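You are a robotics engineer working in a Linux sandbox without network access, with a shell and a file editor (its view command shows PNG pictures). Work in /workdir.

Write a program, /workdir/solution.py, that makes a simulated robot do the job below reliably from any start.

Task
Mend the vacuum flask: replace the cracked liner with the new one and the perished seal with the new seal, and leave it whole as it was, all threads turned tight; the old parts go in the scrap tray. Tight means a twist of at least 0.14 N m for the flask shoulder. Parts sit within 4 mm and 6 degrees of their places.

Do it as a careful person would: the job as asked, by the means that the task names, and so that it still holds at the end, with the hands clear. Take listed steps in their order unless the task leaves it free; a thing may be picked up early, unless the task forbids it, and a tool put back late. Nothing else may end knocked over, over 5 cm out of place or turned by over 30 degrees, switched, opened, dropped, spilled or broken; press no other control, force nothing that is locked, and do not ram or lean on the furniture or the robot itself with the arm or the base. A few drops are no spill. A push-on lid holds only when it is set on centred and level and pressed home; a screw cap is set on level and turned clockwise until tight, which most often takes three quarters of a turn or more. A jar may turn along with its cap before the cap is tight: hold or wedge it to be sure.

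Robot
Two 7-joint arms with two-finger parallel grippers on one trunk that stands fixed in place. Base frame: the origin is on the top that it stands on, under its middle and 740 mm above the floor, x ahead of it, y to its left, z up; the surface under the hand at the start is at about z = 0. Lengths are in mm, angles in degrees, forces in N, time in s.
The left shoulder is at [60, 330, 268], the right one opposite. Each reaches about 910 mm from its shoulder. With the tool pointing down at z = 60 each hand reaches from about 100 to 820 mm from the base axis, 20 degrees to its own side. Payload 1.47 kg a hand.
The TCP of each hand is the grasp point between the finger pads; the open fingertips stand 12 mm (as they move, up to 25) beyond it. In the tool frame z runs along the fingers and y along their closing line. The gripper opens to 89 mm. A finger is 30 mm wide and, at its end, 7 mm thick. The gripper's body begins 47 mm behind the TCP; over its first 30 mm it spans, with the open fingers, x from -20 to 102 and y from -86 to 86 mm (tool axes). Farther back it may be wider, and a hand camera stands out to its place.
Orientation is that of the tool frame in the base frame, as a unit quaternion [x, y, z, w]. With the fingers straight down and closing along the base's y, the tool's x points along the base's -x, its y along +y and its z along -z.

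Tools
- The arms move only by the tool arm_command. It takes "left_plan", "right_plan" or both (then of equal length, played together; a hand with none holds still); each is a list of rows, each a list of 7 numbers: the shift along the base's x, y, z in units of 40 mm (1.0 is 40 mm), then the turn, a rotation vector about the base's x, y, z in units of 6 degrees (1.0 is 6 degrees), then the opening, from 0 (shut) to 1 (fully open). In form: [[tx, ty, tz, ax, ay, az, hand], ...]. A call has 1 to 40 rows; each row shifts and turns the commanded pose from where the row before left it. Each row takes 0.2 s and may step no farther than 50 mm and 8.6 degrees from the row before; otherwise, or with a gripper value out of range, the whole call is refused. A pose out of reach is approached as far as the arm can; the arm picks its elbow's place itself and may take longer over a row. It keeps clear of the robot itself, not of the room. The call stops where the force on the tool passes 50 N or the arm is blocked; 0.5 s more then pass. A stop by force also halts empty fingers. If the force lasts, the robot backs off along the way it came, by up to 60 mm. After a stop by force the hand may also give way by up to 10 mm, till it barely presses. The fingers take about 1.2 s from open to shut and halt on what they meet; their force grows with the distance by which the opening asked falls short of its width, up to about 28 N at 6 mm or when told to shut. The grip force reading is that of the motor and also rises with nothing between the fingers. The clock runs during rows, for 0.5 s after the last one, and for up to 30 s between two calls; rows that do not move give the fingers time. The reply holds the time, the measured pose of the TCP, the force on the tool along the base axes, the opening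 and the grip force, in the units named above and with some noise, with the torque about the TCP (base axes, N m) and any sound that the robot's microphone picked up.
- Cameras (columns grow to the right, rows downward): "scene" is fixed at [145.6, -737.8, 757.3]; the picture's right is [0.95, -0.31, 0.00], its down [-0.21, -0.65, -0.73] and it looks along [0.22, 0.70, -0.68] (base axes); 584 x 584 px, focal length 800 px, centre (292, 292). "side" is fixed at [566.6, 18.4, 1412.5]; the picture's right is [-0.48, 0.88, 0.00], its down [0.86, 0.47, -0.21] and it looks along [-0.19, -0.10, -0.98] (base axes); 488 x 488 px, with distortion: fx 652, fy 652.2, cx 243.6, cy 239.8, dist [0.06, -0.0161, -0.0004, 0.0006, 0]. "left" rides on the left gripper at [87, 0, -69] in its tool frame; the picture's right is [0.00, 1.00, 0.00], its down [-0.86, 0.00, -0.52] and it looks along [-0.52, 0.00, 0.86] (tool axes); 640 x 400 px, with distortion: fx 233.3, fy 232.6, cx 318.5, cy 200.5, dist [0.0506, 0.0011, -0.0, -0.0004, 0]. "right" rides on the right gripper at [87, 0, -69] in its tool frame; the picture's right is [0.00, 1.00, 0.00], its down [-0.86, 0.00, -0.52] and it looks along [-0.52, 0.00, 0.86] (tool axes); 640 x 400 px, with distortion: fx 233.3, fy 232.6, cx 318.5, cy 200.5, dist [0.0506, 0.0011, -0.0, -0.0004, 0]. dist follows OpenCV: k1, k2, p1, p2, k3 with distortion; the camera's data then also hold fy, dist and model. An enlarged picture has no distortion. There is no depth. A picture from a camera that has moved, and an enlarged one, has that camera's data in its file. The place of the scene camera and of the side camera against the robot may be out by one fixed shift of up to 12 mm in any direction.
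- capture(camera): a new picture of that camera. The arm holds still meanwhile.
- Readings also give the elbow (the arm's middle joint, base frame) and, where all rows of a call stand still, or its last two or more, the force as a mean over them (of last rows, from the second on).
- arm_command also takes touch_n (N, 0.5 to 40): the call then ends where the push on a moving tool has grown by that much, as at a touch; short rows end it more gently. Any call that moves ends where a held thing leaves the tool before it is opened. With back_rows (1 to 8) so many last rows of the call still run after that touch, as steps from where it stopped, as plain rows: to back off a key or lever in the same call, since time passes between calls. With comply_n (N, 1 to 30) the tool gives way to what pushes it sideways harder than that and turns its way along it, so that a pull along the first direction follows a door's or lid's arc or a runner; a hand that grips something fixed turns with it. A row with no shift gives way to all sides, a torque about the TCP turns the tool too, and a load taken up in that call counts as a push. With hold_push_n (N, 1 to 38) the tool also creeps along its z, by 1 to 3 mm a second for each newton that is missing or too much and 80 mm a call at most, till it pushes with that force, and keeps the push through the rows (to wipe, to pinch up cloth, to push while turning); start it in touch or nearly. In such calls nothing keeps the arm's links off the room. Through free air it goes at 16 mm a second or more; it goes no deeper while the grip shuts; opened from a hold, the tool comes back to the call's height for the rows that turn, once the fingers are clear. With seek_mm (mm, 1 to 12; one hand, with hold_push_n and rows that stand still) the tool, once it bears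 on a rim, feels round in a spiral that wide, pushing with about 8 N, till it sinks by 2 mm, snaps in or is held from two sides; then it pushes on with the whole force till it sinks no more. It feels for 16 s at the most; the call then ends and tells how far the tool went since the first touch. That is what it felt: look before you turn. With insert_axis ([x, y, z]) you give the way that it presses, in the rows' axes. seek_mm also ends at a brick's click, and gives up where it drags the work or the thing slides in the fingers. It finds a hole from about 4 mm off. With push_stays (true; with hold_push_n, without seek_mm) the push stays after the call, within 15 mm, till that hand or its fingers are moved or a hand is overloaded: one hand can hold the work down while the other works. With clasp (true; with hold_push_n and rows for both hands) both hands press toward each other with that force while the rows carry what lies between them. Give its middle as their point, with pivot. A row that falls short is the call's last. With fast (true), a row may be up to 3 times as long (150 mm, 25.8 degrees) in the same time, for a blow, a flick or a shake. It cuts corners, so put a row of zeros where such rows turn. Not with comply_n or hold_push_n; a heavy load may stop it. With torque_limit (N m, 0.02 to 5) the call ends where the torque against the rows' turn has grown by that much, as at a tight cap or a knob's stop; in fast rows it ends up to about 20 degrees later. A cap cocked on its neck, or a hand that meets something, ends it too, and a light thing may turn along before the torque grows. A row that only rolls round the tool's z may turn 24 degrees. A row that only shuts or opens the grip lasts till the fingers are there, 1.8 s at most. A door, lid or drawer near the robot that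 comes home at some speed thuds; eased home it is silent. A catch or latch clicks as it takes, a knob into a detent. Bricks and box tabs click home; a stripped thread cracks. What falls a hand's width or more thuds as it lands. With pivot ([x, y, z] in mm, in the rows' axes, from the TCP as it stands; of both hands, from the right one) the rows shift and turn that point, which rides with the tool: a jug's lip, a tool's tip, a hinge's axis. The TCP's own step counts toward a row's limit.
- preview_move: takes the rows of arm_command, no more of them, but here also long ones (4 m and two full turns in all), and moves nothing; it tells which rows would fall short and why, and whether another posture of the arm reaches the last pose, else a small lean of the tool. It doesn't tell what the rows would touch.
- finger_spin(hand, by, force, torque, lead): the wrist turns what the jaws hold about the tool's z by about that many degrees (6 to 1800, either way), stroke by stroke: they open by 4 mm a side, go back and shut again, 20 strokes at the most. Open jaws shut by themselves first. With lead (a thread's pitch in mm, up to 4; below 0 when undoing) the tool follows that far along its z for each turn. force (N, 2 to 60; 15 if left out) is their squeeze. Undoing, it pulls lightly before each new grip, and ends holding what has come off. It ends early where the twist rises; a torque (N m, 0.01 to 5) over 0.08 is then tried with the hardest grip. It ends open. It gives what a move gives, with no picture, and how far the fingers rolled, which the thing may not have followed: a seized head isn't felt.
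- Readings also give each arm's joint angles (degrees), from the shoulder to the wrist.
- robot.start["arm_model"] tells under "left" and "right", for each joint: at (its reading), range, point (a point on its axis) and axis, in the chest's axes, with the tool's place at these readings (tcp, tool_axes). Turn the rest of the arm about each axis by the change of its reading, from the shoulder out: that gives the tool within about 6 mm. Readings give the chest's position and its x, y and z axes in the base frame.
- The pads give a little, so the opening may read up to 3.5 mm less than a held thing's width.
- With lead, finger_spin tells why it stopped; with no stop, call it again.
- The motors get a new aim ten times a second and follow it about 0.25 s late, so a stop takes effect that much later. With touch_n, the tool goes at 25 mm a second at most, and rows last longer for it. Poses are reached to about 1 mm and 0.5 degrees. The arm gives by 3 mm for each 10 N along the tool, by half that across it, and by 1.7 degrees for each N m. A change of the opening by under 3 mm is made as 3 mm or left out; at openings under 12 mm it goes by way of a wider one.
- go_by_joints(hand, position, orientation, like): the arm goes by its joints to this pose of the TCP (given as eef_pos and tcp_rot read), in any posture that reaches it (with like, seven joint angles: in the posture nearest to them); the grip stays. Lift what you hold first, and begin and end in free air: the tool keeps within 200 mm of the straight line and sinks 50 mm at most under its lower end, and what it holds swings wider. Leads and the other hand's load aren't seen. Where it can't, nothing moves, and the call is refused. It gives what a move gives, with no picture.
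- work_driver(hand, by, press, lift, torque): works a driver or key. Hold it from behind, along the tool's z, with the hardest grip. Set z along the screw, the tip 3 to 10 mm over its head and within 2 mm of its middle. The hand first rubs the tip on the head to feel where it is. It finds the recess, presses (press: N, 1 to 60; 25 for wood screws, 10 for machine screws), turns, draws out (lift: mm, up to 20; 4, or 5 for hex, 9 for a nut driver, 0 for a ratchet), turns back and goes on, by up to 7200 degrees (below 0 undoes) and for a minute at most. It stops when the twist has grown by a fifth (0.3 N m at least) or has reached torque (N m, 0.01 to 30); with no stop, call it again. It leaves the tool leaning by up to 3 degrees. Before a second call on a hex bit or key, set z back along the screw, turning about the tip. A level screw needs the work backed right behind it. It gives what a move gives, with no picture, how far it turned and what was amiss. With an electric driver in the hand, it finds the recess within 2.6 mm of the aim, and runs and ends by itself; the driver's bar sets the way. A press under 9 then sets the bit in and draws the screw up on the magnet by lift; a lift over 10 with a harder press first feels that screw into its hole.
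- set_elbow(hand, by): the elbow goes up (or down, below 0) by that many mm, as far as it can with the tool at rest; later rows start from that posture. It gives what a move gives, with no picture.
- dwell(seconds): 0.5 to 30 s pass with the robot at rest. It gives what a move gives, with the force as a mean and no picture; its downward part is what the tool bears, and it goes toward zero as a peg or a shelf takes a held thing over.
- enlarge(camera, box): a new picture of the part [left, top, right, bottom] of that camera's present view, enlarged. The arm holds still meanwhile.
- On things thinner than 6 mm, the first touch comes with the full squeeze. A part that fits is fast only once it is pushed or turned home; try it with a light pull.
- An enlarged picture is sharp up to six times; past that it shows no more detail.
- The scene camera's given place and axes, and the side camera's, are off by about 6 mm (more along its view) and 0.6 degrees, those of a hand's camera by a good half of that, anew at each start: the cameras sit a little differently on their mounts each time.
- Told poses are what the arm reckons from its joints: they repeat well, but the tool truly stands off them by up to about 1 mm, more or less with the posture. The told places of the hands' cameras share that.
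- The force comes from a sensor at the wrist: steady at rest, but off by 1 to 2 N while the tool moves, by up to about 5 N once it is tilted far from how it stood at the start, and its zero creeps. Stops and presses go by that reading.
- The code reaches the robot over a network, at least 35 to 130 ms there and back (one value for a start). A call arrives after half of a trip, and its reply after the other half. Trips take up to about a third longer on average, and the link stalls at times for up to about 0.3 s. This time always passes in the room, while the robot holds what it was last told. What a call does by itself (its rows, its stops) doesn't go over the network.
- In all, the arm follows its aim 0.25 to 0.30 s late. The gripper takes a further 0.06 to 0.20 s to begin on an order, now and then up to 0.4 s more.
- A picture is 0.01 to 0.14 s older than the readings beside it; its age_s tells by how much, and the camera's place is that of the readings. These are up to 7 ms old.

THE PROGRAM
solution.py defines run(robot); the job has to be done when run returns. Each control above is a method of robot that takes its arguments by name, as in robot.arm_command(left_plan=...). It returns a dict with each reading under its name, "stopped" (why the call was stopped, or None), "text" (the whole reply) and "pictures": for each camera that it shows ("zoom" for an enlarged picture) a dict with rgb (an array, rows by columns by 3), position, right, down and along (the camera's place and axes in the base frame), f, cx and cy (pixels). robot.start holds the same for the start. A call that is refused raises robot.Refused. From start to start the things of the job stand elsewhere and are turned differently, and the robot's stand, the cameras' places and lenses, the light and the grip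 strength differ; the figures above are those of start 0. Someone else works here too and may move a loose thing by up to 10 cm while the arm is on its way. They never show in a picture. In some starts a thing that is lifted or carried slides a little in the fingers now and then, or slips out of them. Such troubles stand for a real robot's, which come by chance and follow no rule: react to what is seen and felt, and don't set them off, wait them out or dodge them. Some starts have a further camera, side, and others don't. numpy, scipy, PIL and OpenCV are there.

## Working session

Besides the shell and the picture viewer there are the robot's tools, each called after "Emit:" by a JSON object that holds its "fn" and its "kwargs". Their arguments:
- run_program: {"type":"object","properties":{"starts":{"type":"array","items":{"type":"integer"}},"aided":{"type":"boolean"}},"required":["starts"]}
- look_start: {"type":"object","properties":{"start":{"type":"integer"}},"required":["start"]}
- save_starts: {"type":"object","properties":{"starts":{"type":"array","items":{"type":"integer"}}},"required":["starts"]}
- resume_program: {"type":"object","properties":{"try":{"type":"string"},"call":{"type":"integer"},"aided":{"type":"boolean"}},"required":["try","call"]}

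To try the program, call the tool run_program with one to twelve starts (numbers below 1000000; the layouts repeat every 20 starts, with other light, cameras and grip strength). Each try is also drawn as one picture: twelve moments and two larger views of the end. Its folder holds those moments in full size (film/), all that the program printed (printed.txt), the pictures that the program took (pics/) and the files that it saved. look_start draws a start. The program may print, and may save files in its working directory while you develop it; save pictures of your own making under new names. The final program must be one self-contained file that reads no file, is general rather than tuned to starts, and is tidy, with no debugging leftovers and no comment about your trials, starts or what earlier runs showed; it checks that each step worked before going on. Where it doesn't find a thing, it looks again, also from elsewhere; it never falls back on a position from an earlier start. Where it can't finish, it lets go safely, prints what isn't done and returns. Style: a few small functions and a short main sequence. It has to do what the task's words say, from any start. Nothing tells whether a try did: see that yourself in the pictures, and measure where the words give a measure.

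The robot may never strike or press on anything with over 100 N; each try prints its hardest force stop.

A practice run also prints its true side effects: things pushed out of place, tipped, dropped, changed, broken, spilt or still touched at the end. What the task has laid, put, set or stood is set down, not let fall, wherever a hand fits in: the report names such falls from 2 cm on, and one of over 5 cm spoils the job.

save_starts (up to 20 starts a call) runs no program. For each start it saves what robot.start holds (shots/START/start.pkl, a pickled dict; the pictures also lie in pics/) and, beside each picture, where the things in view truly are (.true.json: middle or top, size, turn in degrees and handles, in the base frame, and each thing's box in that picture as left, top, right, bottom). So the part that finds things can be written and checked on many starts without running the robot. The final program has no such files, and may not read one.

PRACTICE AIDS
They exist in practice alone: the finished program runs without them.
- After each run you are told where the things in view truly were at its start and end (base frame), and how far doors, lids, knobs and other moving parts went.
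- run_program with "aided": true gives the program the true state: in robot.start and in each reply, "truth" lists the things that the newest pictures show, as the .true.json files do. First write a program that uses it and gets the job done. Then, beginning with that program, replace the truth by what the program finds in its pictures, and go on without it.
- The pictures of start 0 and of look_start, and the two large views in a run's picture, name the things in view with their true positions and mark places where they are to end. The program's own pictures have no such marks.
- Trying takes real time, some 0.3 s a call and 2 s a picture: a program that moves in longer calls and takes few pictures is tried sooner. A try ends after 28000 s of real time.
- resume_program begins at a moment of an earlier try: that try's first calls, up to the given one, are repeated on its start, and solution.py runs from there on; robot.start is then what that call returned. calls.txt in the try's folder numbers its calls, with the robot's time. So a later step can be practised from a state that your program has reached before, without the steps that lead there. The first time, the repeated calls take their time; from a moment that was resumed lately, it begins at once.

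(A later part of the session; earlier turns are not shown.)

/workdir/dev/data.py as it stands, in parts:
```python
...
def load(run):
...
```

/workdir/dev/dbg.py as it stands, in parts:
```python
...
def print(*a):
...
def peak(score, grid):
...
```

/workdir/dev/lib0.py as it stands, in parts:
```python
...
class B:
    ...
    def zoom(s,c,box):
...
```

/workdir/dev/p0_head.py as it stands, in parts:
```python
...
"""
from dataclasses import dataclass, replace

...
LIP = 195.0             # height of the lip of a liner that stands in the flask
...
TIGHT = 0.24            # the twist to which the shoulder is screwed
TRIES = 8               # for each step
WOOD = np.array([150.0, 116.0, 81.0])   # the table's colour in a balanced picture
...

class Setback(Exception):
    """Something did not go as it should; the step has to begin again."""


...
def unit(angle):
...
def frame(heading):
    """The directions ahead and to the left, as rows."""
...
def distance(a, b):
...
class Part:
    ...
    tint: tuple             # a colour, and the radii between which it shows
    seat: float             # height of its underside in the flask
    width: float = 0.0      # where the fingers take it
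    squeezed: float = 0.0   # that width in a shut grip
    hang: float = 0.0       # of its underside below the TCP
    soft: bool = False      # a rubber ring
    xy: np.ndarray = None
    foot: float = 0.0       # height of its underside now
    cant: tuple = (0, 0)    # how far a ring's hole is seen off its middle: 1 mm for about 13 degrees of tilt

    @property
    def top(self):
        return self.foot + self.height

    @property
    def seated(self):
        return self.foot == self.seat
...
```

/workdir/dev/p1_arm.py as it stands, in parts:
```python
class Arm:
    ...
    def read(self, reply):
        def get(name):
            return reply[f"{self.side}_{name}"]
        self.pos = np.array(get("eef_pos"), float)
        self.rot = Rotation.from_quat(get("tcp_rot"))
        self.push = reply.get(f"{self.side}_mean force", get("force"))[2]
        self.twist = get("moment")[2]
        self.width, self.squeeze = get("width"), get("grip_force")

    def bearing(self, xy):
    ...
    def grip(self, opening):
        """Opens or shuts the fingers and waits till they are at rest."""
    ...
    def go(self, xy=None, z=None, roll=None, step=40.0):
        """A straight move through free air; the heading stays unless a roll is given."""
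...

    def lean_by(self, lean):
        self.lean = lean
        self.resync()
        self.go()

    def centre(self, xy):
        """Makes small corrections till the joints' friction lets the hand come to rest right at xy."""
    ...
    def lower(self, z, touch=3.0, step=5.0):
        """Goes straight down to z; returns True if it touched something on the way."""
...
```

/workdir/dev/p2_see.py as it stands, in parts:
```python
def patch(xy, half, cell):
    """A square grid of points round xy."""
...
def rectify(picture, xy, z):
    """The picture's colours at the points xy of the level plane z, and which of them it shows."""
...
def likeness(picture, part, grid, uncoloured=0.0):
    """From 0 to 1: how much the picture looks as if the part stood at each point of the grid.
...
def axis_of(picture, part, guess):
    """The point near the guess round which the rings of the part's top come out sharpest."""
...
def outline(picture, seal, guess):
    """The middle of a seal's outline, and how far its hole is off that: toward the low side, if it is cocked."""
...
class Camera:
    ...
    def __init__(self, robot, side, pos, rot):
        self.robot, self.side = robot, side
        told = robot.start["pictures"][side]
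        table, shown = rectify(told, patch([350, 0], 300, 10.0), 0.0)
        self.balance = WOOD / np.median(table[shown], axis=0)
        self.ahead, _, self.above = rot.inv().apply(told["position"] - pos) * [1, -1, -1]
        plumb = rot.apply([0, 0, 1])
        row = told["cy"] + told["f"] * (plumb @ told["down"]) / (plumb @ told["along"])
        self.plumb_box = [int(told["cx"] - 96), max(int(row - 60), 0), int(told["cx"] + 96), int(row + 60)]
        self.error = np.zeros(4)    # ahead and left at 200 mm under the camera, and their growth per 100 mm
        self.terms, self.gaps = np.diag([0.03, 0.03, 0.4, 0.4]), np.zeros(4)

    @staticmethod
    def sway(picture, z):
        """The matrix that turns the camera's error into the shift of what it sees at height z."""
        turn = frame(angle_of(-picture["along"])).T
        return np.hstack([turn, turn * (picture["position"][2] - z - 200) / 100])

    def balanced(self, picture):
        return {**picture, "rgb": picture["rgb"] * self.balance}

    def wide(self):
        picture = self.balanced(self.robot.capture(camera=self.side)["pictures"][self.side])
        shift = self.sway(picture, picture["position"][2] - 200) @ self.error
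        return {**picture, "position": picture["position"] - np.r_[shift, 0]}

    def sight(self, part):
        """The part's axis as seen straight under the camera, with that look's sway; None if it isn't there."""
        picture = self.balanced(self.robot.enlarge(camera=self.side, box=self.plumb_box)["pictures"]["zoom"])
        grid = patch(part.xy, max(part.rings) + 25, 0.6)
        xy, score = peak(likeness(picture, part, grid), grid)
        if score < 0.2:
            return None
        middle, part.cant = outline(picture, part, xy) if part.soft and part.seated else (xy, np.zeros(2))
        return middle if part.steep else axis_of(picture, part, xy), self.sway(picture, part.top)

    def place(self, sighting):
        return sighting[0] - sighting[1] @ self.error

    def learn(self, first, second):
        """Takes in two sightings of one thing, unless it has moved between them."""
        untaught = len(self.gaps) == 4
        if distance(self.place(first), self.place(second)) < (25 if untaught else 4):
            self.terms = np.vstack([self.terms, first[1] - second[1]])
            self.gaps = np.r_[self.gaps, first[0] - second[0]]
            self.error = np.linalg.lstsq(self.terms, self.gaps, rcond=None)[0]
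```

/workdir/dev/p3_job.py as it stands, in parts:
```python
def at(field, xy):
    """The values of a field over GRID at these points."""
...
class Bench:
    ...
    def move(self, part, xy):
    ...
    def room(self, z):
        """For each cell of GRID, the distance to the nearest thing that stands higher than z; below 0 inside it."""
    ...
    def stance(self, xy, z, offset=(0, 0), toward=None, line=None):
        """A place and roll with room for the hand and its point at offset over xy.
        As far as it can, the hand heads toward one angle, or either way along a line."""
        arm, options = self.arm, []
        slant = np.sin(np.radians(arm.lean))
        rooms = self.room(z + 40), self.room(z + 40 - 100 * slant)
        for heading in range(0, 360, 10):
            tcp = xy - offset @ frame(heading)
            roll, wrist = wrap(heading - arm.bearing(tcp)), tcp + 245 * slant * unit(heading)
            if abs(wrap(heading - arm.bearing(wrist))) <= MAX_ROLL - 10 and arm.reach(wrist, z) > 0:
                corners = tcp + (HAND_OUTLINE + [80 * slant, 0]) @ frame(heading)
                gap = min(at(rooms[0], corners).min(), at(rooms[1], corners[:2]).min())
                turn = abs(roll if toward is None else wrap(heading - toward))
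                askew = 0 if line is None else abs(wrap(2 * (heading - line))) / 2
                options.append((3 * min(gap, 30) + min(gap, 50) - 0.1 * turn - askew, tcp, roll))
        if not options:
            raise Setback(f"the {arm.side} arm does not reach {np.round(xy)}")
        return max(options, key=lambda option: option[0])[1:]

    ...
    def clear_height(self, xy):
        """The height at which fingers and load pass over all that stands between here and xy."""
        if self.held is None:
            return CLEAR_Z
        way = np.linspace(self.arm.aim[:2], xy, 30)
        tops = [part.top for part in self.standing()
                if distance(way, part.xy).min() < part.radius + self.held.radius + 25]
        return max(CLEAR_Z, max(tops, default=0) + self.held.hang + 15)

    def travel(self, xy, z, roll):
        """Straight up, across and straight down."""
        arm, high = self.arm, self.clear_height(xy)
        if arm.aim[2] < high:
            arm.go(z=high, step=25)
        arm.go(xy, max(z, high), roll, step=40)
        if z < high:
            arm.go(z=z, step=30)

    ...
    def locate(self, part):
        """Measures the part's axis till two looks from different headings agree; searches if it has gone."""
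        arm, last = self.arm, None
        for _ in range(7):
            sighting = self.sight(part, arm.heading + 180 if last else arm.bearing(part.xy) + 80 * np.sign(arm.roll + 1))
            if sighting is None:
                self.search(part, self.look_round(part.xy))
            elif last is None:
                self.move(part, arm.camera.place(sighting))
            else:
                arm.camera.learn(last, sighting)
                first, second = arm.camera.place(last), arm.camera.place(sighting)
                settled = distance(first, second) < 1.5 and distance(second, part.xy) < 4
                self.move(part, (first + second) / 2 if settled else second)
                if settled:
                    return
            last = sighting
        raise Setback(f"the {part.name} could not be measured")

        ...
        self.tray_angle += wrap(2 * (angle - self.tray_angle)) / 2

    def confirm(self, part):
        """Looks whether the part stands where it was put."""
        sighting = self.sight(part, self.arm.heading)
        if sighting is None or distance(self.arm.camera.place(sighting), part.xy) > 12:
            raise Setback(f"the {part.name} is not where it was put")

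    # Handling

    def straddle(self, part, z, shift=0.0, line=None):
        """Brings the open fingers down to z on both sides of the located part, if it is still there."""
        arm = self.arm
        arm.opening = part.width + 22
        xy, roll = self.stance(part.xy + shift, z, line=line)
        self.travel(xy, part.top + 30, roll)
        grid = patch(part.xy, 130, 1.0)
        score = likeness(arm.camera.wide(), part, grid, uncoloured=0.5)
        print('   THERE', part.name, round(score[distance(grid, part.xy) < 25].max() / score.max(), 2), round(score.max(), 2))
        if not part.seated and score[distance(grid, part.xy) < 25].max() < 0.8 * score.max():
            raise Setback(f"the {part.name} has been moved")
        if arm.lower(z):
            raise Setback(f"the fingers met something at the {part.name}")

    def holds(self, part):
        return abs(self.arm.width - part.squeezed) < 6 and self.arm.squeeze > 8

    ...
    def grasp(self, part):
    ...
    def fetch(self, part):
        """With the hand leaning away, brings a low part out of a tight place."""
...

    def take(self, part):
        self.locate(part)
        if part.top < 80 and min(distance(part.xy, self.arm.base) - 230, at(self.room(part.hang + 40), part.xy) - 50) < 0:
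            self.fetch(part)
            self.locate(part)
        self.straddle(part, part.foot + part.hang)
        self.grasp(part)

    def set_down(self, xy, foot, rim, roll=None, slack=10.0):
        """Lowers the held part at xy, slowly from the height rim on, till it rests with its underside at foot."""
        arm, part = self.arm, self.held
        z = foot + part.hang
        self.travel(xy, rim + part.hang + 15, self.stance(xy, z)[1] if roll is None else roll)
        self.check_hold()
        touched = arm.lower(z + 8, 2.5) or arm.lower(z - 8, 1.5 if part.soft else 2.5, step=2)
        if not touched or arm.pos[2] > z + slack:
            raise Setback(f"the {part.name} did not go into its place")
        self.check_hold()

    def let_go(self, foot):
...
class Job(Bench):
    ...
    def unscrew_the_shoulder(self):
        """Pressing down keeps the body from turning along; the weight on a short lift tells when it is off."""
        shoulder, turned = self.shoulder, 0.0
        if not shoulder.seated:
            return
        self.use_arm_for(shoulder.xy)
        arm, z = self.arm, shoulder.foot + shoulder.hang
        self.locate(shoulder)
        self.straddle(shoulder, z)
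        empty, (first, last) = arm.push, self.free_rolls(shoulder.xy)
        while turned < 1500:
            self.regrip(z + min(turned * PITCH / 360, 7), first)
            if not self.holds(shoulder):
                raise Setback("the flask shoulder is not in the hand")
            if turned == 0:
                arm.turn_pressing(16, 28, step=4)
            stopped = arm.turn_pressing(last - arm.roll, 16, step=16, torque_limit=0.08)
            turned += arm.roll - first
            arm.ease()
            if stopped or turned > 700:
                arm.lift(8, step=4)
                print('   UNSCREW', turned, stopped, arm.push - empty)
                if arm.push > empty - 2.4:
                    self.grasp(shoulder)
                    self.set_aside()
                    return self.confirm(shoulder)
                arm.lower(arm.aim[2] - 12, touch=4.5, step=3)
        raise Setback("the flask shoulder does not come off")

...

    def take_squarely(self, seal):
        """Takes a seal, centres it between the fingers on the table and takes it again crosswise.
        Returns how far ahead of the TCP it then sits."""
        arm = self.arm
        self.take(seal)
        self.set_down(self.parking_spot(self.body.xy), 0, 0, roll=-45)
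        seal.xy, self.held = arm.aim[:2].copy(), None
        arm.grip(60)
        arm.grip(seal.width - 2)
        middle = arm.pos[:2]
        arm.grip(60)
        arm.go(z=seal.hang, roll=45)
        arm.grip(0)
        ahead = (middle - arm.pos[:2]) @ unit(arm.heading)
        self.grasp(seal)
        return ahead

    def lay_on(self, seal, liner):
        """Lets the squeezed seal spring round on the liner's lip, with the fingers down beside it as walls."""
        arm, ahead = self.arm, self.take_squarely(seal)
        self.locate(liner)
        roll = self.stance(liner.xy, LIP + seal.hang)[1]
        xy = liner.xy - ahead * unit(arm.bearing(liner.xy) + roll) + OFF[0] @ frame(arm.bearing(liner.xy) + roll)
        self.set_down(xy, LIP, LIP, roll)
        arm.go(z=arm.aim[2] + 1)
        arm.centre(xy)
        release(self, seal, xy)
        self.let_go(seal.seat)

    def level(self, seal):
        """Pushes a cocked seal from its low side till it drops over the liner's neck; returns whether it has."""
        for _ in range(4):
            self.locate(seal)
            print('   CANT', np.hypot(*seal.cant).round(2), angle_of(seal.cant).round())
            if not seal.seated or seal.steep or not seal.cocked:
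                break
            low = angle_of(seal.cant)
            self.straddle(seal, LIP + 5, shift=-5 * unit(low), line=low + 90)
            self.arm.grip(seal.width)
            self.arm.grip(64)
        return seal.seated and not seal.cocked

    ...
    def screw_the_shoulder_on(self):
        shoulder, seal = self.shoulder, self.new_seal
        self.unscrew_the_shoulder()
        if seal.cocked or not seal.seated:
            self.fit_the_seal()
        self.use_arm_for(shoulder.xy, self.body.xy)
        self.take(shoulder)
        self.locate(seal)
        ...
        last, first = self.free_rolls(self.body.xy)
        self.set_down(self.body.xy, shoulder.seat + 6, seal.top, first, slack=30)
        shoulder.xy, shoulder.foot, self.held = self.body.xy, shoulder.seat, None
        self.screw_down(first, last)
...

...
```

```bash
cd /workdir && cat dev/e12.py dev/t23.py dev/dbg.py dev/b.sh dev/x.sh dev/l.sh dev/elib.py
```

```text
OFF = [np.zeros(2)]; VAR = ['A']; LOG = ['']
def release(job, seal, xy):
    arm = job.arm; v = VAR[0]
    out = f"res {np.round(frame(arm.heading) @ (arm.pos[:2] - xy), 1)} {st(arm)}"
    if v == 'A':
        pass
    elif v == 'B':
        arm.grip(45); out += ' | ' + tr(job.arm.robot, arm, seal.name)
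        arm.lower(LIP + 4, touch=3, step=3); out += ' | ' + st(arm)
    elif v == 'C':
        arm.grip(40); out += ' | ' + tr(job.arm.robot, arm, seal.name)
        for _ in range(2): arm.lower(LIP + 4, touch=5, step=3); out += ' | ' + st(arm)
        arm.grip(45)
    arm.grip(60)
    LOG[0] = out + ' => ' + tr(job.arm.robot, arm, seal.name)
def run(robot):
    job, troubles = Job(robot), (Setback, robot.Refused)
    for step in [job.find_the_parts, job.take_the_cover_off, job.unscrew_the_shoulder, job.scrap_the_seal, job.scrap_the_liner, job.fit_the_liner]:
        print('STEP', step.__name__)
        if attempt(job, step, troubles): return print('Not done', step.__name__)
    seal = job.new_seal; rng = np.random.default_rng()
    plan = [(v, 0) for v in list(rng.permutation(list('ABC'))) + list(rng.permutation(list('ABC')))] + [(v, 2.2) for v in 'AB']
    def place():
        job.use_arm_for(seal.xy, job.body.xy); job.lay_on(seal, job.new_liner)
    def clear():
        if seal.seated: job.pull_off(seal); job.set_aside()
    for v, r in plan:
        VAR[0] = v; OFF[0] = r * unit(90 * rng.integers(4)); print('STEP trial', v)
        if attempt(job, place, troubles): return print('Not done place')
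        print('##', v, np.round(OFF[0], 1), LOG[0])
        res = []
        attempt(job, lambda: res.append(job.level(seal)), troubles); print('## level', res, tr(robot, job.arm, seal.name))
        if attempt(job, clear, troubles): return print('Not done clear')
    VAR[0] = 'A'; OFF[0] = np.zeros(2)
    for step in [job.fit_the_seal, job.screw_the_shoulder_on, job.put_the_cover_on]:
        print('STEP', step.__name__)
        if attempt(job, step, troubles): return print('Not done', step.__name__)
    job.free_hand()
import sys,re; sys.path.insert(0,'dev')
exec(open('dev/p0_head.py').read()); exec(open('dev/p2_see.py').read())
from data import *
np.set_printoptions(precision=2,suppress=True)
def moved(before, after, xy, z):
    """How far the lip near xy has moved between two pictures."""
    spots = xy + np.linspace(12, 16.5, 30)[:, None] * unit(np.arange(0, 360, 3.0))[:, None]
    def lip(picture, shift):
        grey = np.log(rectify(picture, spots + shift, z)[0].sum(axis=-1) + 60)
        return ndimage.gaussian_filter1d(grey, 1.5, order=1, mode="nearest")
    first = lip(before, 0)
    return brute(lambda shift: -np.corrcoef(first.ravel(), lip(after, shift).ravel())[0, 1], [(-3, 3)] * 2, Ns=13,full_output=True)[:2]
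liner=Part("new liner",185,39,(14,17.5),("grey",0,12),seat=10,foot=4)
for run in sys.argv[1:]:
    L=load(run)[-6:]; txt=open(run+'/log.txt').read()
    loc=np.array(re.search(r'>> LOC \[(.*?)\]',txt)[1].split(),float); est=[loc.copy(),loc.copy()]; out=''
    for k in (0,3):
        free,cl,after=L[k:k+3]; h=angle_of(Rotation.from_quat(cl['rot']).apply([1,0,0])); F=frame(h)
        for i,other in enumerate((free,after)):
            grid=patch(loc,40,0.5); xy,s=peak(likeness(pic(other),liner,grid,uncoloured=1),grid)
            sh,c=moved(pic(other),pic(cl),xy,189); sh=-sh
            est[i]+=F[1]*((np.array(cl['pos'][:2])+sh-est[i])@F[1]); out+=f' {F@sh} c{-c:.2f}'
    print(run[-7:],out,'axis-loc',est[0]-loc,est[1]-loc)


import pickle as _pk, time as _time
_run = run
_out = open('log.txt', 'w'); _print = print
def print(*a):
    if a and str(a[0]).startswith(('Not done', '!! Trace', '>>')): _print(*a)
    _print(*a, file=_out, flush=True)
import sys as _sys
def _where():
    f = _sys._getframe(2); names = []; part = ''
    while f:
        if f.f_code.co_name in ('locate', 'confirm', 'straddle', 'look_round', 'find_the_parts', 'scrap', 'fetch'): names.append(f.f_code.co_name)
        if not part and 'part' in f.f_locals and hasattr(f.f_locals['part'], 'name'): part = f.f_locals['part'].name
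        f = f.f_back
    return (names[0] if names else '') + ':' + part
_peak = peak; _last = [None]; _spy = [None]
def peak(score, grid):
    r = _peak(score, grid); _last[0] = r
    who = _sys._getframe(1).f_code.co_name
    if who in ('sight', 'straddle', 'search', 'parking_spot'): print('   PEAK', who, r[0], round(float(r[1]), 2))
    return r
def _true(part):
    t = _spy[0].T.get(part.name)
    if t is None: return None
    return np.array(t['centre'][:2]) - (25.3 * unit(t['yaw']) if part.name == 'flask body' else 0)
if 'Bench' in globals():
    _locate = Bench.locate; _ft = find_tray
    def locate_(self, part):
        _locate(self, part); t = _true(part)
        print('   LOCATED', part.name, np.round(part.xy, 2).tolist(), 'err', None if t is None else part.xy - t, 'cam', np.round(self.arm.camera.error, 2).tolist())
    Bench.locate = locate_
    _sight = Camera.sight
    def sight_(self, part):
        r = _sight(self, part)
        if r: print('   SIGHT', part.name, np.round(self.place(r), 2).tolist(), np.round(part.cant, 2).tolist() if part.soft else '')
        return r
    Camera.sight = sight_
    def find_tray(p, near=None):
        r = _ft(p, near); print('   TRAY', r, round(float(_last[0][1]), 2), _spy[0].tray); return r
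class _Spy:
    def __init__(s, robot):
        s._r = robot; s.start = dict(robot.start); s.start.setdefault('arm_model', {'left': {'point': [[60., 330., 0]]}, 'right': {'point': [[60., -330., 0]]}}); s.Refused = robot.Refused; s.T = {}; s.tray = None; s.now = set(); s.tag = ''; s.log = []; s.n = 0; s.t0 = _time.time()
        s._truth(robot.start); s.last = robot.start; _spy[0] = s
        s.start['pictures'] = dict(s.start.get('pictures') or {})
        for h in ('left', 'right'):
            if h not in s.start['pictures'] and h + '_tcp_rot' in s.start:
                R = Rotation.from_quat(s.start[h + '_tcp_rot'])
                s.start['pictures'][h] = dict(position=s.start[h + '_eef_pos'] + R.apply([87, 0, -69]), down=R.apply([-.8554, 0, -.5179]), along=R.apply([-.5179, 0, .8554]), f=233.3, cx=318.5, cy=200.5, right=R.apply([0, 1, 0]), rgb=np.ones((400, 640, 3)) * globals().get('WOODS', {}).get(h, WOOD))
    def _truth(s, r):
        ts = [t for t in r.get('truth') or [] if 'centre' in t]
        for t in r.get('truth') or []:
            if t['name'] == 'scrap tray' and 'top' in t:
                if s.tray != t['top']: print('      T tray', t['top'], t['yaw'])
                s.tray = t['top']
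        s.now = {t['name'] for t in ts}
        for t in ts:
            o = s.T.get(t['name'])
            if o is None or max(abs(a - b) for a, b in zip(o['centre'], t['centre'])) > 1.5 or abs(o['tilt'] - t['tilt']) > 1 or abs(wrap(o['yaw'] - t['yaw'])) > 2:
                print('      T', t['name'], t['centre'], 'yaw', t['yaw'], 'tilt', t['tilt'], t['foot_top_z'])
            s.T[t['name']] = t
    def __getattr__(s, name):
        f = getattr(s._r, name)
        def g(**k):
            try:
                r = f(**k)
            except s.Refused as e:
                print('REFUSED', name, e); raise
            s.n += 1
            h = k.get('hand') or k.get('camera') or ('left' if 'left_plan' in k else 'right')
            if h not in ('left', 'right'): h = 'right'
            opts = {a: b for a, b in k.items() if not a.endswith('_plan') and a not in ('hand', 'camera', 'orientation', 'like', 'position')}
            rows = k.get(h + '_plan')
            if r.get('pictures'):
                p = list(r['pictures'].values())[0]
                s.tag = _where()
                s.log.append(dict(n=s.n, tag=s.tag, kind=name, side=h, pos=s.last[h + '_eef_pos'], rot=s.last[h + '_tcp_rot'], width=s.last[h + '_width'],
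                                  pic={a: b for a, b in p.items() if a != 'rgb'}, truth=r.get('truth')))
                print(f"{s.n:4d} {h[0]} {name} {s.tag}")
                s._truth(r)
            elif h + '_eef_pos' in r:
                s.last = r
                x = Rotation.from_quat(r[h + '_tcp_rot']).apply([1, 0, 0])
                print(f"{s.n:4d} {r['clock']:6.1f} {h[0]} {len(rows) if rows else name} {opts or ''} p={r[h + '_eef_pos']} h={np.degrees(np.arctan2(x[1], x[0])):.0f} F={r.get(h + '_mean force', r[h + '_force'])} M={r[h + '_moment']} w={r[h + '_width']} g={r[h + '_grip_force']} j={[round(v) for v in r[h + '_joint angles']]}" + (' STOP ' + r['stopped'][:110] if r['stopped'] else ''))
            extra = [l for l in r['text'].split('\n') if l.strip() and not l.startswith(('left_', 'right_', 'chest', 'clock', 'left joints', 'right joints', 'stopped in', 'head pan'))]
            if extra and not r.get('pictures'): print('      NOTE', extra)
            return r
        return g
def run(robot):
    np.set_printoptions(precision=1, suppress=True, linewidth=160)
    spy = _Spy(robot)
    try:
        _run(spy)
    except BaseException:
        import traceback; print('!!', traceback.format_exc()[-500:])
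    finally:
        _pk.dump(spy.log, open('log.pkl', 'wb'))
        print('FINAL', {n: (t['centre'], t['yaw'], t['tilt']) for n, t in spy.T.items()})
        print('REAL', round(_time.time() - spy.t0))
#!/bin/bash
cd /workdir; cat dev/p0_head.py dev/p2_see.py dev/p1_arm.py dev/p3_job.py dev/dbg.py > solution.py
#!/bin/bash
cd /workdir; cat dev/p0_head.py dev/p2_see.py dev/p1_arm.py dev/p3_job.py dev/elib.py $1 dev/dbg.py > solution.py
#!/bin/bash
# l.sh RUN PATTERN before after : compact log lines round the first match
grep -m1 -B$3 -A$4 "$2" runs/$1/log.txt | grep -v "PEAK\|SIGHT\|NOTE" | sed -E "s/ M=\[[^]]*\]//; s/\{'touch_n': ([0-9.]*)\}/t\1/; s/stopped in row [0-9]+ \([a-z]+ hand\): //; s/; the commanded.*//; s/F=\[[^,]*, [^,]*, ([^]]*)\]/F\1/; s/^ +//; s/, /,/g; s/^([0-9]+) +[0-9.]+ /\1 /" | cut -c1-${W:-135}


def proj(p, X):
    r = np.array(X, float) - p['position']; d = r @ p['along']
    return p['cx'] + p['f'] * (r @ p['right']) / d, p['cy'] + p['f'] * (r @ p['down']) / d
_scene = [None]
def side_peek(robot, at, half=45):
    if _scene[0] is None: _scene[0] = robot.capture(camera='scene')['pictures']['scene']
    u, v = proj(_scene[0], at)
    robot.enlarge(camera='scene', box=[int(u - half), int(v - half * .8), int(u + half), int(v + half * .8)])
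def zoom_under(robot, arm, depth, half=56):
    """enlarged picture of the tool axis at this depth under the TCP"""
    d = np.array([-87, 0, 69 + depth]); v = 200.5 + 232.6 * (d @ [-.8554, 0, -.5179]) / (d @ [-.5179, 0, .8554])
    return arm.camera.balanced(robot.enlarge(camera=arm.side, box=[319 - half, int(v - half * .8), 319 + half, int(v + half * .8)])['pictures']['zoom'])
def tr(robot, arm, name):
    robot.enlarge(camera=arm.side, box=[246, 215, 390, 340]); t = robot.T.get(name)
    return f"{t['centre']} t{t['tilt']}"
def st(arm): return f"z{arm.pos[2]:.0f} w{arm.width} g{arm.squeeze} F{arm.push:.1f}"
def job_from_truth(robot, side):
    job = Job(robot); job.arm = getattr(job, side); arm = job.arm; arm.opening = arm.width
    for c in ('scene', side): robot.capture(camera=c)
    for p in job.parts:
        t = robot.T.get(p.name)
        if t: p.xy = _true(p); p.foot = t['foot_top_z'][0]
    if 'cork stopper' in robot.T: job.shoulder.foot = robot.T['cork stopper']['foot_top_z'][1] - 113
    if robot.tray: job.tray = np.array(robot.tray[:2], float)
    return job
```

```bash
cd /workdir && ls -t dev | head -20; cat dev/e13.py 2>/dev/null; ls runs | tail -20; cat dev/k.sh; cat dev/data.py; cat dev/slides.py
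```

```text
slides.py
t23.py
l.sh
dbg.py
e12.py
p3_job.py
p1_arm.py
p0_head.py
p3_old.py
e11.py
t22.py
e10.py
elib.py
seal_tab.py
t21.py
p2_see.py
t20.py
t19.py
data.py
t18.py
048_start7
048_start9
049_start1
049_start13
049_start4
049_start7
050_start4
051_start4
052_start0
052_start10
052_start11
052_start12
052_start14
052_start15
052_start16
052_start17
052_start19
052_start2
052_start6
052_start8
#!/bin/bash
# key lines of a run
grep -h "STEP\|LOCATED\|PEAK\|TRAY\|PRESS\|SCREW\|TIGHT\|PULL\|!!\|Not done\|SIGHT\|REFUSED" runs/$1/log.txt | grep -v "${2:-zzzz}" | cut -c1-${W:-150}
import pickle,glob,os,numpy as np,cv2
def load(run):
    L=pickle.load(open(f'{run}/log.pkl','rb'))
    fs=sorted(f for f in glob.glob(f'{run}/pics/*.png') if not os.path.basename(f).startswith('000'))
    fs=sorted(fs,key=lambda f:int(os.path.basename(f).split('_')[0]))
    assert len(L)==len(fs),(run,len(L),len(fs))
    T={}
    for l,f in zip(L,fs):
        for t in l['truth'] or []:
            if 'centre' in t: T[t['name']]=t
            if t['name']=='scrap tray' and 'top' in t: T['tray']=t
        l['T']=dict(T); l['file']=f
    return L
def pic(l):
    return dict(l['pic'],rgb=cv2.imread(l['file'])[...,::-1].copy())
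def truth(l,name):
    t=l['T'][name]; xy=np.array(t['centre'][:2],float)
    if name=='flask body': xy-=25.3*np.array([np.cos(np.radians(t['yaw'])),np.sin(np.radians(t['yaw']))])
    top=t['foot_top_z'][1]
    if name=='flask shoulder':
        t=l['T'].get('cork stopper'); top=t['foot_top_z'][1] if t else 236
    return xy,top
import json
def startpic(run,side):
    if not os.path.exists(f'{run}/pics/000_{side}.json'): run='runs/033_'+run.split('_')[-1]
    p=json.load(open(f'{run}/pics/000_{side}.json')); p={k:np.array(v) if isinstance(v,list) else v for k,v in p.items()}
    p['rgb']=cv2.imread(f'{run}/pics/000_{side}.png')[...,::-1]; return p
import re,sys,glob,numpy as np
exp={58:('cover',[47,218]),51:('shoulder',[75,204]),36:('liner',[179,183,189]),21:('seal',[25,29,220])}
for d in sys.argv[1:]:
    out=[]; n=0; held=False
    for l in open(d+'/log.txt'):
        m=re.match(r'\s*(\d+) +(\S+) \w (\S+) (.*?)p=\[.*?, .*?, (.*?)\] .* w=(\S+) g=(\S+)',l)
        if not m: continue
        z,w,g=float(m[5]),float(m[6]),float(m[7]); k=min(exp,key=lambda k:abs(k-w))
        if 'touch_n' in m[4] and 'as much as' in l and g>15 and abs(k-w)<4:
            e=min((z-t for t in exp[k][1]),key=abs); n+=1
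            if e>2.6: out.append(f'{exp[k][0]}+{e:.0f}@{m[1]}')
        if 'left the tool' in l and w<5: out.append(f'LOST@{m[1]}z{z:.0f}')
    if out: print(d[5:],n,' '.join(out[:9]))
```

```bash
cd /workdir && cat dev/e11.py dev/e10.py; ls runs/049_start1; tail -40 runs/049_start1/log.txt | cut -c1-200; python3 dev/t23.py runs/049_start1 runs/049_start4 runs/049_start7 runs/049_start13; python3 - <<'E'
import sys; sys.path.insert(0,'dev')
from data import *
L=load('runs/049_start1')[-6:]
for l in L: print(l['n'],l['pos'],l['width'],l['file'],l['pic']['f'],l['pic']['cx'],l['pic']['cy'])
E
```

```text
def run(robot):
    arm = Arm(robot, 'right'); arm.opening = 42; N = 'new seal'
    for o in SEQ:
        arm.grip(o); a = st(arm) + ' ' + tr(robot, arm, N); arm.lift(8.4, step=3)
        print('>>', o, a, '=>', st(arm), tr(robot, arm, N))
SEQ = (42, 0, 0)


def run(robot):
    job = Job(robot); job.find_the_parts(); liner = job.new_liner
    job.use_arm_for(liner.xy); arm = job.arm
    job.locate(liner); job.locate(liner); xy = liner.xy.copy()
    print('>> LOC', np.round(xy, 2), robot.T['new liner']['centre'])
    arm.opening = 60
    for depth, rolls in ((90, (-120, -60, 0, 60, 120)), (20, (120, 60, 0, -60, -120))):
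        for roll in rolls:
            if depth == 90: job.travel(xy, liner.top + depth, roll)
            else:
                arm.go(xy, liner.top + depth) if roll == 120 else arm.go(roll=roll)
            print('LOOK', depth, roll); zoom_under(robot, arm, depth)
    for roll in (-45, 45):
        arm.grip(60); arm.go(roll=roll); arm.go(z=liner.top + 6)
        print('LOOK free', roll); zoom_under(robot, arm, 6)
        arm.grip(0)
        print('LOOK clamped', roll); zoom_under(robot, arm, 6)
        arm.grip(60)
        print('LOOK after', roll); zoom_under(robot, arm, 6)
    arm.go(z=300)
calls.txt
film
film.png
log.pkl
log.txt
pics
printed.txt
solution.py
  40   70.3 r 3  p=[426.3, -297.8, 209.0] h=125 F=[0.3, 0.1, 0.2] M=[-0.02, 0.04, 0.0] w=60.1 g=0.1 j=[47, -24, -38, 138, -16, 62, -106]
LOOK 20 120
  41 r enlarge :
  42   72.8 r 9  p=[426.6, -297.5, 208.9] h=65 F=[-0.1, -0.1, -0.2] M=[0.01, -0.02, 0.0] w=60.1 g=0.2 j=[35, -21, -28, 138, -11, 60, -51]
LOOK 20 60
  43 r enlarge :
  44   75.4 r 9  p=[426.4, -297.1, 209.2] h=5 F=[-0.1, 0.1, 0.3] M=[-0.03, -0.01, 0.01] w=60.1 g=0.1 j=[27, -20, -20, 139, -8, 60, 6]
LOOK 20 0
  45 r enlarge :
  46   78.0 r 9  p=[426.5, -297.6, 209.0] h=-55 F=[0.3, -0.2, 0.1] M=[0.02, 0.03, 0.0] w=60.1 g=0.1 j=[17, -19, -11, 139, -4, 60, 63]
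LOOK 20 -60
  47 r enlarge :
  48   80.5 r 9  p=[426.2, -297.1, 208.8] h=-115 F=[0.3, 0.1, -0.1] M=[-0.02, 0.03, 0.01] w=60.1 g=0.0 j=[8, -18, -2, 139, -1, 60, 120]
LOOK 20 -120
  49 r enlarge :
  50   81.9 r 3  p=[426.3, -297.2, 208.8] h=-115 F=[0.28, 0.19, 0.01] M=[-0.03, 0.04, 0.01] w=60.1 g=0.0 j=[8, -18, -2, 139, -1, 60, 120]
  51   84.5 r 10  p=[426.1, -297.2, 209.3] h=-40 F=[0.2, -0.2, 0.0] M=[0.04, 0.03, 0.0] w=60.1 g=0.0 j=[19, -19, -13, 139, -5, 60, 49]
  52   85.5 r 2  p=[425.8, -297.4, 194.7] h=-40 F=[0.0, 0.0, 0.3] M=[-0.01, -0.01, 0.01] w=60.1 g=0.1 j=[19, -18, -13, 140, -5, 57, 49]
LOOK free -45
  53 r enlarge :
  54   87.5 r 3  p=[425.8, -297.3, 194.9] h=-40 F=[0.07, 0.14, 0.56] M=[-0.05, 0.01, 0.01] w=35.7 g=21.9 j=[19, -18, -13, 140, -5, 57, 49]
LOOK clamped -45
  55 r enlarge :
  56   89.5 r 3  p=[425.8, -297.3, 194.9] h=-40 F=[0.09, 0.15, 0.29] M=[-0.03, 0.01, 0.01] w=60.5 g=0.0 j=[19, -18, -13, 140, -5, 57, 49]
LOOK after -45
  57 r enlarge :
  58   90.9 r 3  p=[425.8, -297.3, 194.8] h=-40 F=[0.06, 0.12, 0.21] M=[-0.03, 0.01, 0.02] w=60.5 g=0.0 j=[19, -18, -13, 140, -5, 57, 49]
  59   93.9 r 12  p=[426.0, -297.6, 194.5] h=50 F=[0.0, 0.3, 0.0] M=[-0.05, 0.0, 0.01] w=60.5 g=0.0 j=[33, -19, -26, 140, -10, 58, -37]
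  60   95.0 r 2  p=[426.0, -297.6, 194.5] h=50 F=[-0.1, 0.2, 0.0] M=[-0.03, -0.02, 0.0] w=60.5 g=0.0 j=[33, -19, -26, 140, -10, 58, -37]
LOOK free 45
  61 r enlarge :
  62   96.9 r 3  p=[426.8, -297.5, 195.4] h=50 F=[0.0, -0.08, 1.41] M=[0.01, 0.05, 0.0] w=35.7 g=21.6 j=[33, -19, -26, 140, -10, 58, -37]
LOOK clamped 45
  63 r enlarge :
  64   98.9 r 3  p=[426.6, -297.4, 194.9] h=50 F=[0.16, 0.04, 0.56] M=[-0.02, 0.02, 0.0] w=60.5 g=0.0 j=[33, -19, -26, 140, -10, 58, -37]
LOOK after 45
  65 r enlarge :
  66  100.5 r 4  p=[425.8, -297.3, 300.1] h=50 F=[-0.2, -0.3, 0.1] M=[0.05, -0.04, 0.0] w=60.5 g=0.0 j=[32, -24, -22, 126, -9, 76, -36]
FINAL {'flask body': ([233.0, -90.0, 68.0], -86.0, 0), 'new liner': ([427.0, -298.0, 96.0], -123.0, 0), 'new seal': ([451.0, -11.0, 6.0], 118.0, 0), 'flask cover': ([231.0, -65.0, 207.0], -86.0, 0), '
REAL 39
_start1  [0.1  0.32] c0.85 [0.09 0.31] c0.84 [ 0.22 -0.27] c0.84 [ 0.01 -0.73] c0.91 axis-loc [ 0.8 -0.7] [ 1.15 -1.01]
_start4  [0.17 0.42] c0.87 [0.16 0.38] c0.86 [ 0.47 -0.61] c0.94 [ 0.27 -0.97] c0.93 axis-loc [0.84 0.62] [1.15 0.44]
_start7  [0.1  0.36] c0.90 [0.12 0.3 ] c0.90 [ 0.12 -1.03] c0.94 [ 0.01 -1.04] c0.94 axis-loc [ 1.11 -0.51] [ 1.07 -0.56]
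start13  [ 0.25 -0.6 ] c0.91 [ 0.2  -0.49] c0.93 [ 0.12 -0.11] c0.96 [ 0.16 -0.16] c0.96 axis-loc [-0.32 -0.82] [-0.23 -0.73]
53 [425.8, -297.4, 194.7] 60.1 runs/049_start1/pics/066_zoom.png 1042.7 317.6 -136.3
55 [425.8, -297.3, 194.9] 35.7 runs/049_start1/pics/068_zoom.png 1042.7 317.6 -136.3
57 [425.8, -297.3, 194.9] 60.5 runs/049_start1/pics/071_zoom.png 1042.7 317.6 -136.3
61 [426.0, -297.6, 194.5] 60.5 runs/049_start1/pics/076_zoom.png 1042.7 317.6 -136.3
63 [426.8, -297.5, 195.4] 35.7 runs/049_start1/pics/078_zoom.png 1042.7 317.6 -136.3
65 [426.6, -297.4, 194.9] 60.5 runs/049_start1/pics/080_zoom.png 1042.7 317.6 -136.3
```

```bash
cd /workdir && cp dev/p3_job.py dev/p3_052.py && python3 - <<'E'
import re
def sub(path, pairs):
    s=open(path).read()
    for a,b in pairs:
        assert s.count(a)==1,(path,a,s.count(a))
        s=s.replace(a,b)
    open(path,'w').write(s)

sub('dev/p0_head.py',[
("TRIES = 8 ","COCKED = 0.7            # a seal whose hole is seen so far off its middle is tilted by about 9 degrees\nSTEEP = 1.7             # and at this, it has slipped off the lip on one side\nTRIES = 8 "),
("    cant: tuple = (0, 0)    # how far a ring's hole is seen off its middle: 1 mm for about 13 degrees of tilt","    cant: tuple = (0, 0)    # how far a ring's hole is seen off its middle, toward its low side"),
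("> 0.55","> COCKED"),("> 1.7\n","> STEEP\n"),
("from dataclasses import","from collections import namedtuple\nfrom dataclasses import"),
("\n\nclass Setback","\nSighting = namedtuple(\"Sighting\", \"xy sway cant\")\n\n\nclass Setback"),
])
sub('dev/p2_see.py',[
("def find_tray(", '''def lip_shift(first, second, liner):
    """How far the liner's lip has moved from one close picture to the other."""
    grid = patch(liner.xy, 30, 0.5)
    middle = peak(likeness(first, liner, grid, uncoloured=1.0), grid)[0]
    spokes = middle + np.linspace(12, 16.5, 30)[:, None] * unit(np.arange(0, 360, 3.0))[:, None]

    def lip(picture, shift):
        grey = np.log(rectify(picture, spokes + shift, liner.top)[0].sum(axis=-1) + 60)
        return ndimage.gaussian_filter1d(grey, 1.5, order=1, mode="nearest").ravel()
    before = lip(first, 0)
    return brute(lambda shift: -np.corrcoef(before, lip(second, shift))[0, 1], [(-3, 3)] * 2, Ns=13)


def find_tray('''),
('''        plumb = rot.apply([0, 0, 1])
        row = told["cy"] + told["f"] * (plumb @ told["down"]) / (plumb @ told["along"])
        self.plumb_box = [int(told["cx"] - 96), max(int(row - 60), 0), int(told["cx"] + 96), int(row + 60)]
''','''        self.plumb_box = self.box(told, rot.apply([0, 0, 1]), 96, 60)
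        self.finger_box = self.box(told, pos + rot.apply([0, 0, 6]) - told["position"], 56, 45)
'''),
('''    @staticmethod
    def sway(''','''    @staticmethod
    def box(picture, ray, wide, high):
        """The part of the picture round a ray in its middle plane."""
        row = picture["cy"] + picture["f"] * (ray @ picture["down"]) / (ray @ picture["along"])
        return [int(picture["cx"] - wide), max(int(row - high), 0), int(picture["cx"] + wide), int(row + high)]

    @staticmethod
    def sway('''),
('''    def sight(self, part):
        """The part's axis as seen straight under the camera, with that look's sway; None if it isn't there."""
        picture = self.balanced(self.robot.enlarge(camera=self.side, box=self.plumb_box)["pictures"]["zoom"])
''','''    def zoom(self, box):
        return self.balanced(self.robot.enlarge(camera=self.side, box=box)["pictures"]["zoom"])

    def sight(self, part):
        """The part as seen straight under the camera; None if it isn't there."""
        picture = self.zoom(self.plumb_box)
'''),
('''        middle, part.cant = outline(picture, part, xy) if part.soft and part.seated else (xy, np.zeros(2))
        return middle if part.steep else axis_of(picture, part, xy), self.sway(picture, part.top)
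''','''        middle, cant = outline(picture, part, xy) if part.soft and part.seated else (xy, np.zeros(2))
        xy = middle if np.hypot(*cant) > STEEP else axis_of(picture, part, xy)
        return Sighting(xy, self.sway(picture, part.top), cant)
'''),
("return sighting[0] - sighting[1] @ self.error","return sighting.xy - sighting.sway @ self.error"),
("first[1] - second[1]","first.sway - second.sway"),("first[0] - second[0]","first.xy - second.xy"),
])
sub('dev/p1_arm.py',[
('''        self.width, self.squeeze = get("width"), get("grip_force")
''','''        self.width, self.squeeze, self.elbow = get("width"), get("grip_force"), get("elbow")
'''),
('''    def lean_by(''','''    def raise_elbow(self):
        """Rolling the hand lets the elbow sag sideways, till the forearm could sweep the table."""
        if abs((self.elbow[:2] - self.base) @ unit(self.bearing(self.pos) + 90)) > 70:
            self.read(self.robot.set_elbow(hand=self.side, by=300))

    def lean_by('''),
])
sub('dev/p3_job.py',[
("options.append((3 * min(gap, 30) + min(gap, 50) - 0.1 * turn - askew, tcp, roll))",
 "options.append((np.interp(gap, [-100, 10, 30, 50], [-3300, 0, 80, 100]) - 0.1 * turn - 3 * askew, tcp, roll))"),
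("self.held.hang + 15)\n","self.held.hang + 30)\n"),
('''        arm.go(xy, max(z, high), roll, step=40)
''','''        arm.go(xy, max(z, high), roll, step=40)
        arm.raise_elbow()
'''),
('''                if settled:
                    return
''','''                part.cant = (last.cant + sighting.cant) / 2
                if settled:
                    return
'''),
('''        grid = patch(part.xy, 130, 1.0)
        score = likeness(arm.camera.wide(), part, grid, uncoloured=0.5)
        print('   THERE', part.name, round(score[distance(grid, part.xy) < 25].max() / score.max(), 2), round(score.max(), 2))
        if not part.seated and score[distance(grid, part.xy) < 25].max() < 0.8 * score.max():
            raise Setback(f"the {part.name} has been moved")
''','''        if not part.seated and self.shows_elsewhere(part):
            raise Setback(f"the {part.name} has been moved")
'''),
('''    # Handling
''','''    def shows_elsewhere(self, part):
        """Whether a last wide picture shows the part in another place than where it was measured."""
        grid = patch(part.xy, 130, 1.0)
        score = likeness(self.arm.camera.wide(), part, grid, uncoloured=0.5)
        print('   THERE', part.name, round(score[distance(grid, part.xy) < 25].max() / score.max(), 2), round(score.max(), 2))
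        return score.max() > max(0.25, score[distance(grid, part.xy) < 25].max() / 0.8)

    # Handling
'''),
('''    def holds(self''','''    def gauge(self, part, z, line=None):
        """Closes the fingers on the part to learn where its axis lies between them.
        A seal slides to the middle and stays there; a liner tilts to it and is seen to fall back."""
        arm, camera = self.arm, self.arm.camera
        self.straddle(part, z, line=line)
        arm.grip(part.width - 2)
        axis, clamped = arm.pos[:2], None if part.soft else camera.zoom(camera.finger_box)
        arm.grip(part.width + 22)
        if clamped:
            axis = axis - lip_shift(camera.zoom(camera.finger_box), clamped, part)
        across = unit(arm.heading + 90)
        print('   GAUGE', part.name, round(arm.heading), round((axis - part.xy) @ across, 2), np.round(axis - arm.pos[:2], 2).tolist())
        self.move(part, part.xy + across * ((axis - part.xy) @ across))

    def holds(self'''),
('''    def take(self, part):
        self.locate(part)
        if part.top < 80 and min(distance(part.xy, self.arm.base) - 230, at(self.room(part.hang + 40), part.xy) - 50) < 0:
            self.fetch(part)
            self.locate(part)
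        self.straddle''','''    def get_at(self, part):
        """Locates a part, and moves it into the open if the upright hand has no room there."""
        self.locate(part)
        if part.top < 80 and (distance(part.xy, self.arm.base) < 230 or at(self.room(part.hang + 40), part.xy) < 55):
            self.fetch(part)
            self.locate(part)

    def take(self, part):
        self.get_at(part)
        self.straddle'''),
("def set_down(self, xy, foot, rim, roll=None, slack=10.0):","def set_down(self, xy, foot, rim, roll=None):"),
("rim + part.hang + 15,","rim + part.hang + 25,"),
("arm.pos[2] > z + slack","arm.pos[2] > z + 30"),
(", first, slack=30)",", first)"),
])
s=open('dev/p3_job.py').read()
a=s.index("    def take_squarely"); b=s.index("    def level(")
s=s[:a]+'''    def take_squarely(self, seal):
        """Centres a seal between the fingers and takes it crosswise; returns how far ahead of the TCP it sits."""
        arm = self.arm
        self.get_at(seal)
        self.gauge(seal, seal.foot + seal.hang)
        self.straddle(seal, seal.foot + seal.hang, line=arm.heading + 90)
        arm.grip(0)
        ahead = (seal.xy - arm.pos[:2]) @ unit(arm.heading)
        self.grasp(seal)
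        return ahead

    def lay_on(self, seal, liner):
        """Lets the squeezed seal spring round on the liner's lip, with the fingers down beside it as walls."""
        arm = self.arm
        self.locate(liner)
        for across in (90, 0):
            self.gauge(liner, LIP + 6, arm.bearing(liner.xy) + across)
        roll, forward = arm.roll, unit(arm.heading)
        xy = liner.xy - self.take_squarely(seal) * forward
        self.set_down(xy, LIP, LIP, roll)
        arm.go(z=arm.aim[2] + 1)
        arm.centre(xy)
        print('   LAY', np.round(frame(arm.heading) @ (arm.pos[:2] - xy), 2).tolist(), np.round(xy - liner.xy, 2).tolist(), arm.pos[2])
        arm.grip(seal.width - 4)
        for _ in range(2):
            arm.lower(LIP + 4, touch=5, step=3)
        arm.grip(seal.width + 1)
        self.let_go(seal.seat)

'''+s[b:]
open('dev/p3_job.py','w').write(s)
E
sed -i "s/np.round(part.cant, 2).tolist() if part.soft/np.round(r.cant, 2).tolist() if part.soft/" dev/dbg.py
cat >> dev/dbg.py <<'E'
E
python3 - <<'E'
s=open('/workdir/dev/dbg.py').read()
s=s.replace("if a and str(a[0]).startswith(('Not done', '!! Trace', '>>')): _print(*a)","if a and str(a[0]).startswith(('Not done', '!! Trace', '>>', '!! setback')): _print(*a)")
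s=s.replace("print('!!', traceback.format_exc()[-500:])","print('!! Trace', traceback.format_exc()[-500:])")
open('/workdir/dev/dbg.py','w').write(s)
E
dev/b.sh; python3 -c "import ast;ast.parse(open('solution.py').read())"; python3 -m pyflakes solution.py 2>/dev/null | head
```

```text
(no output)
```

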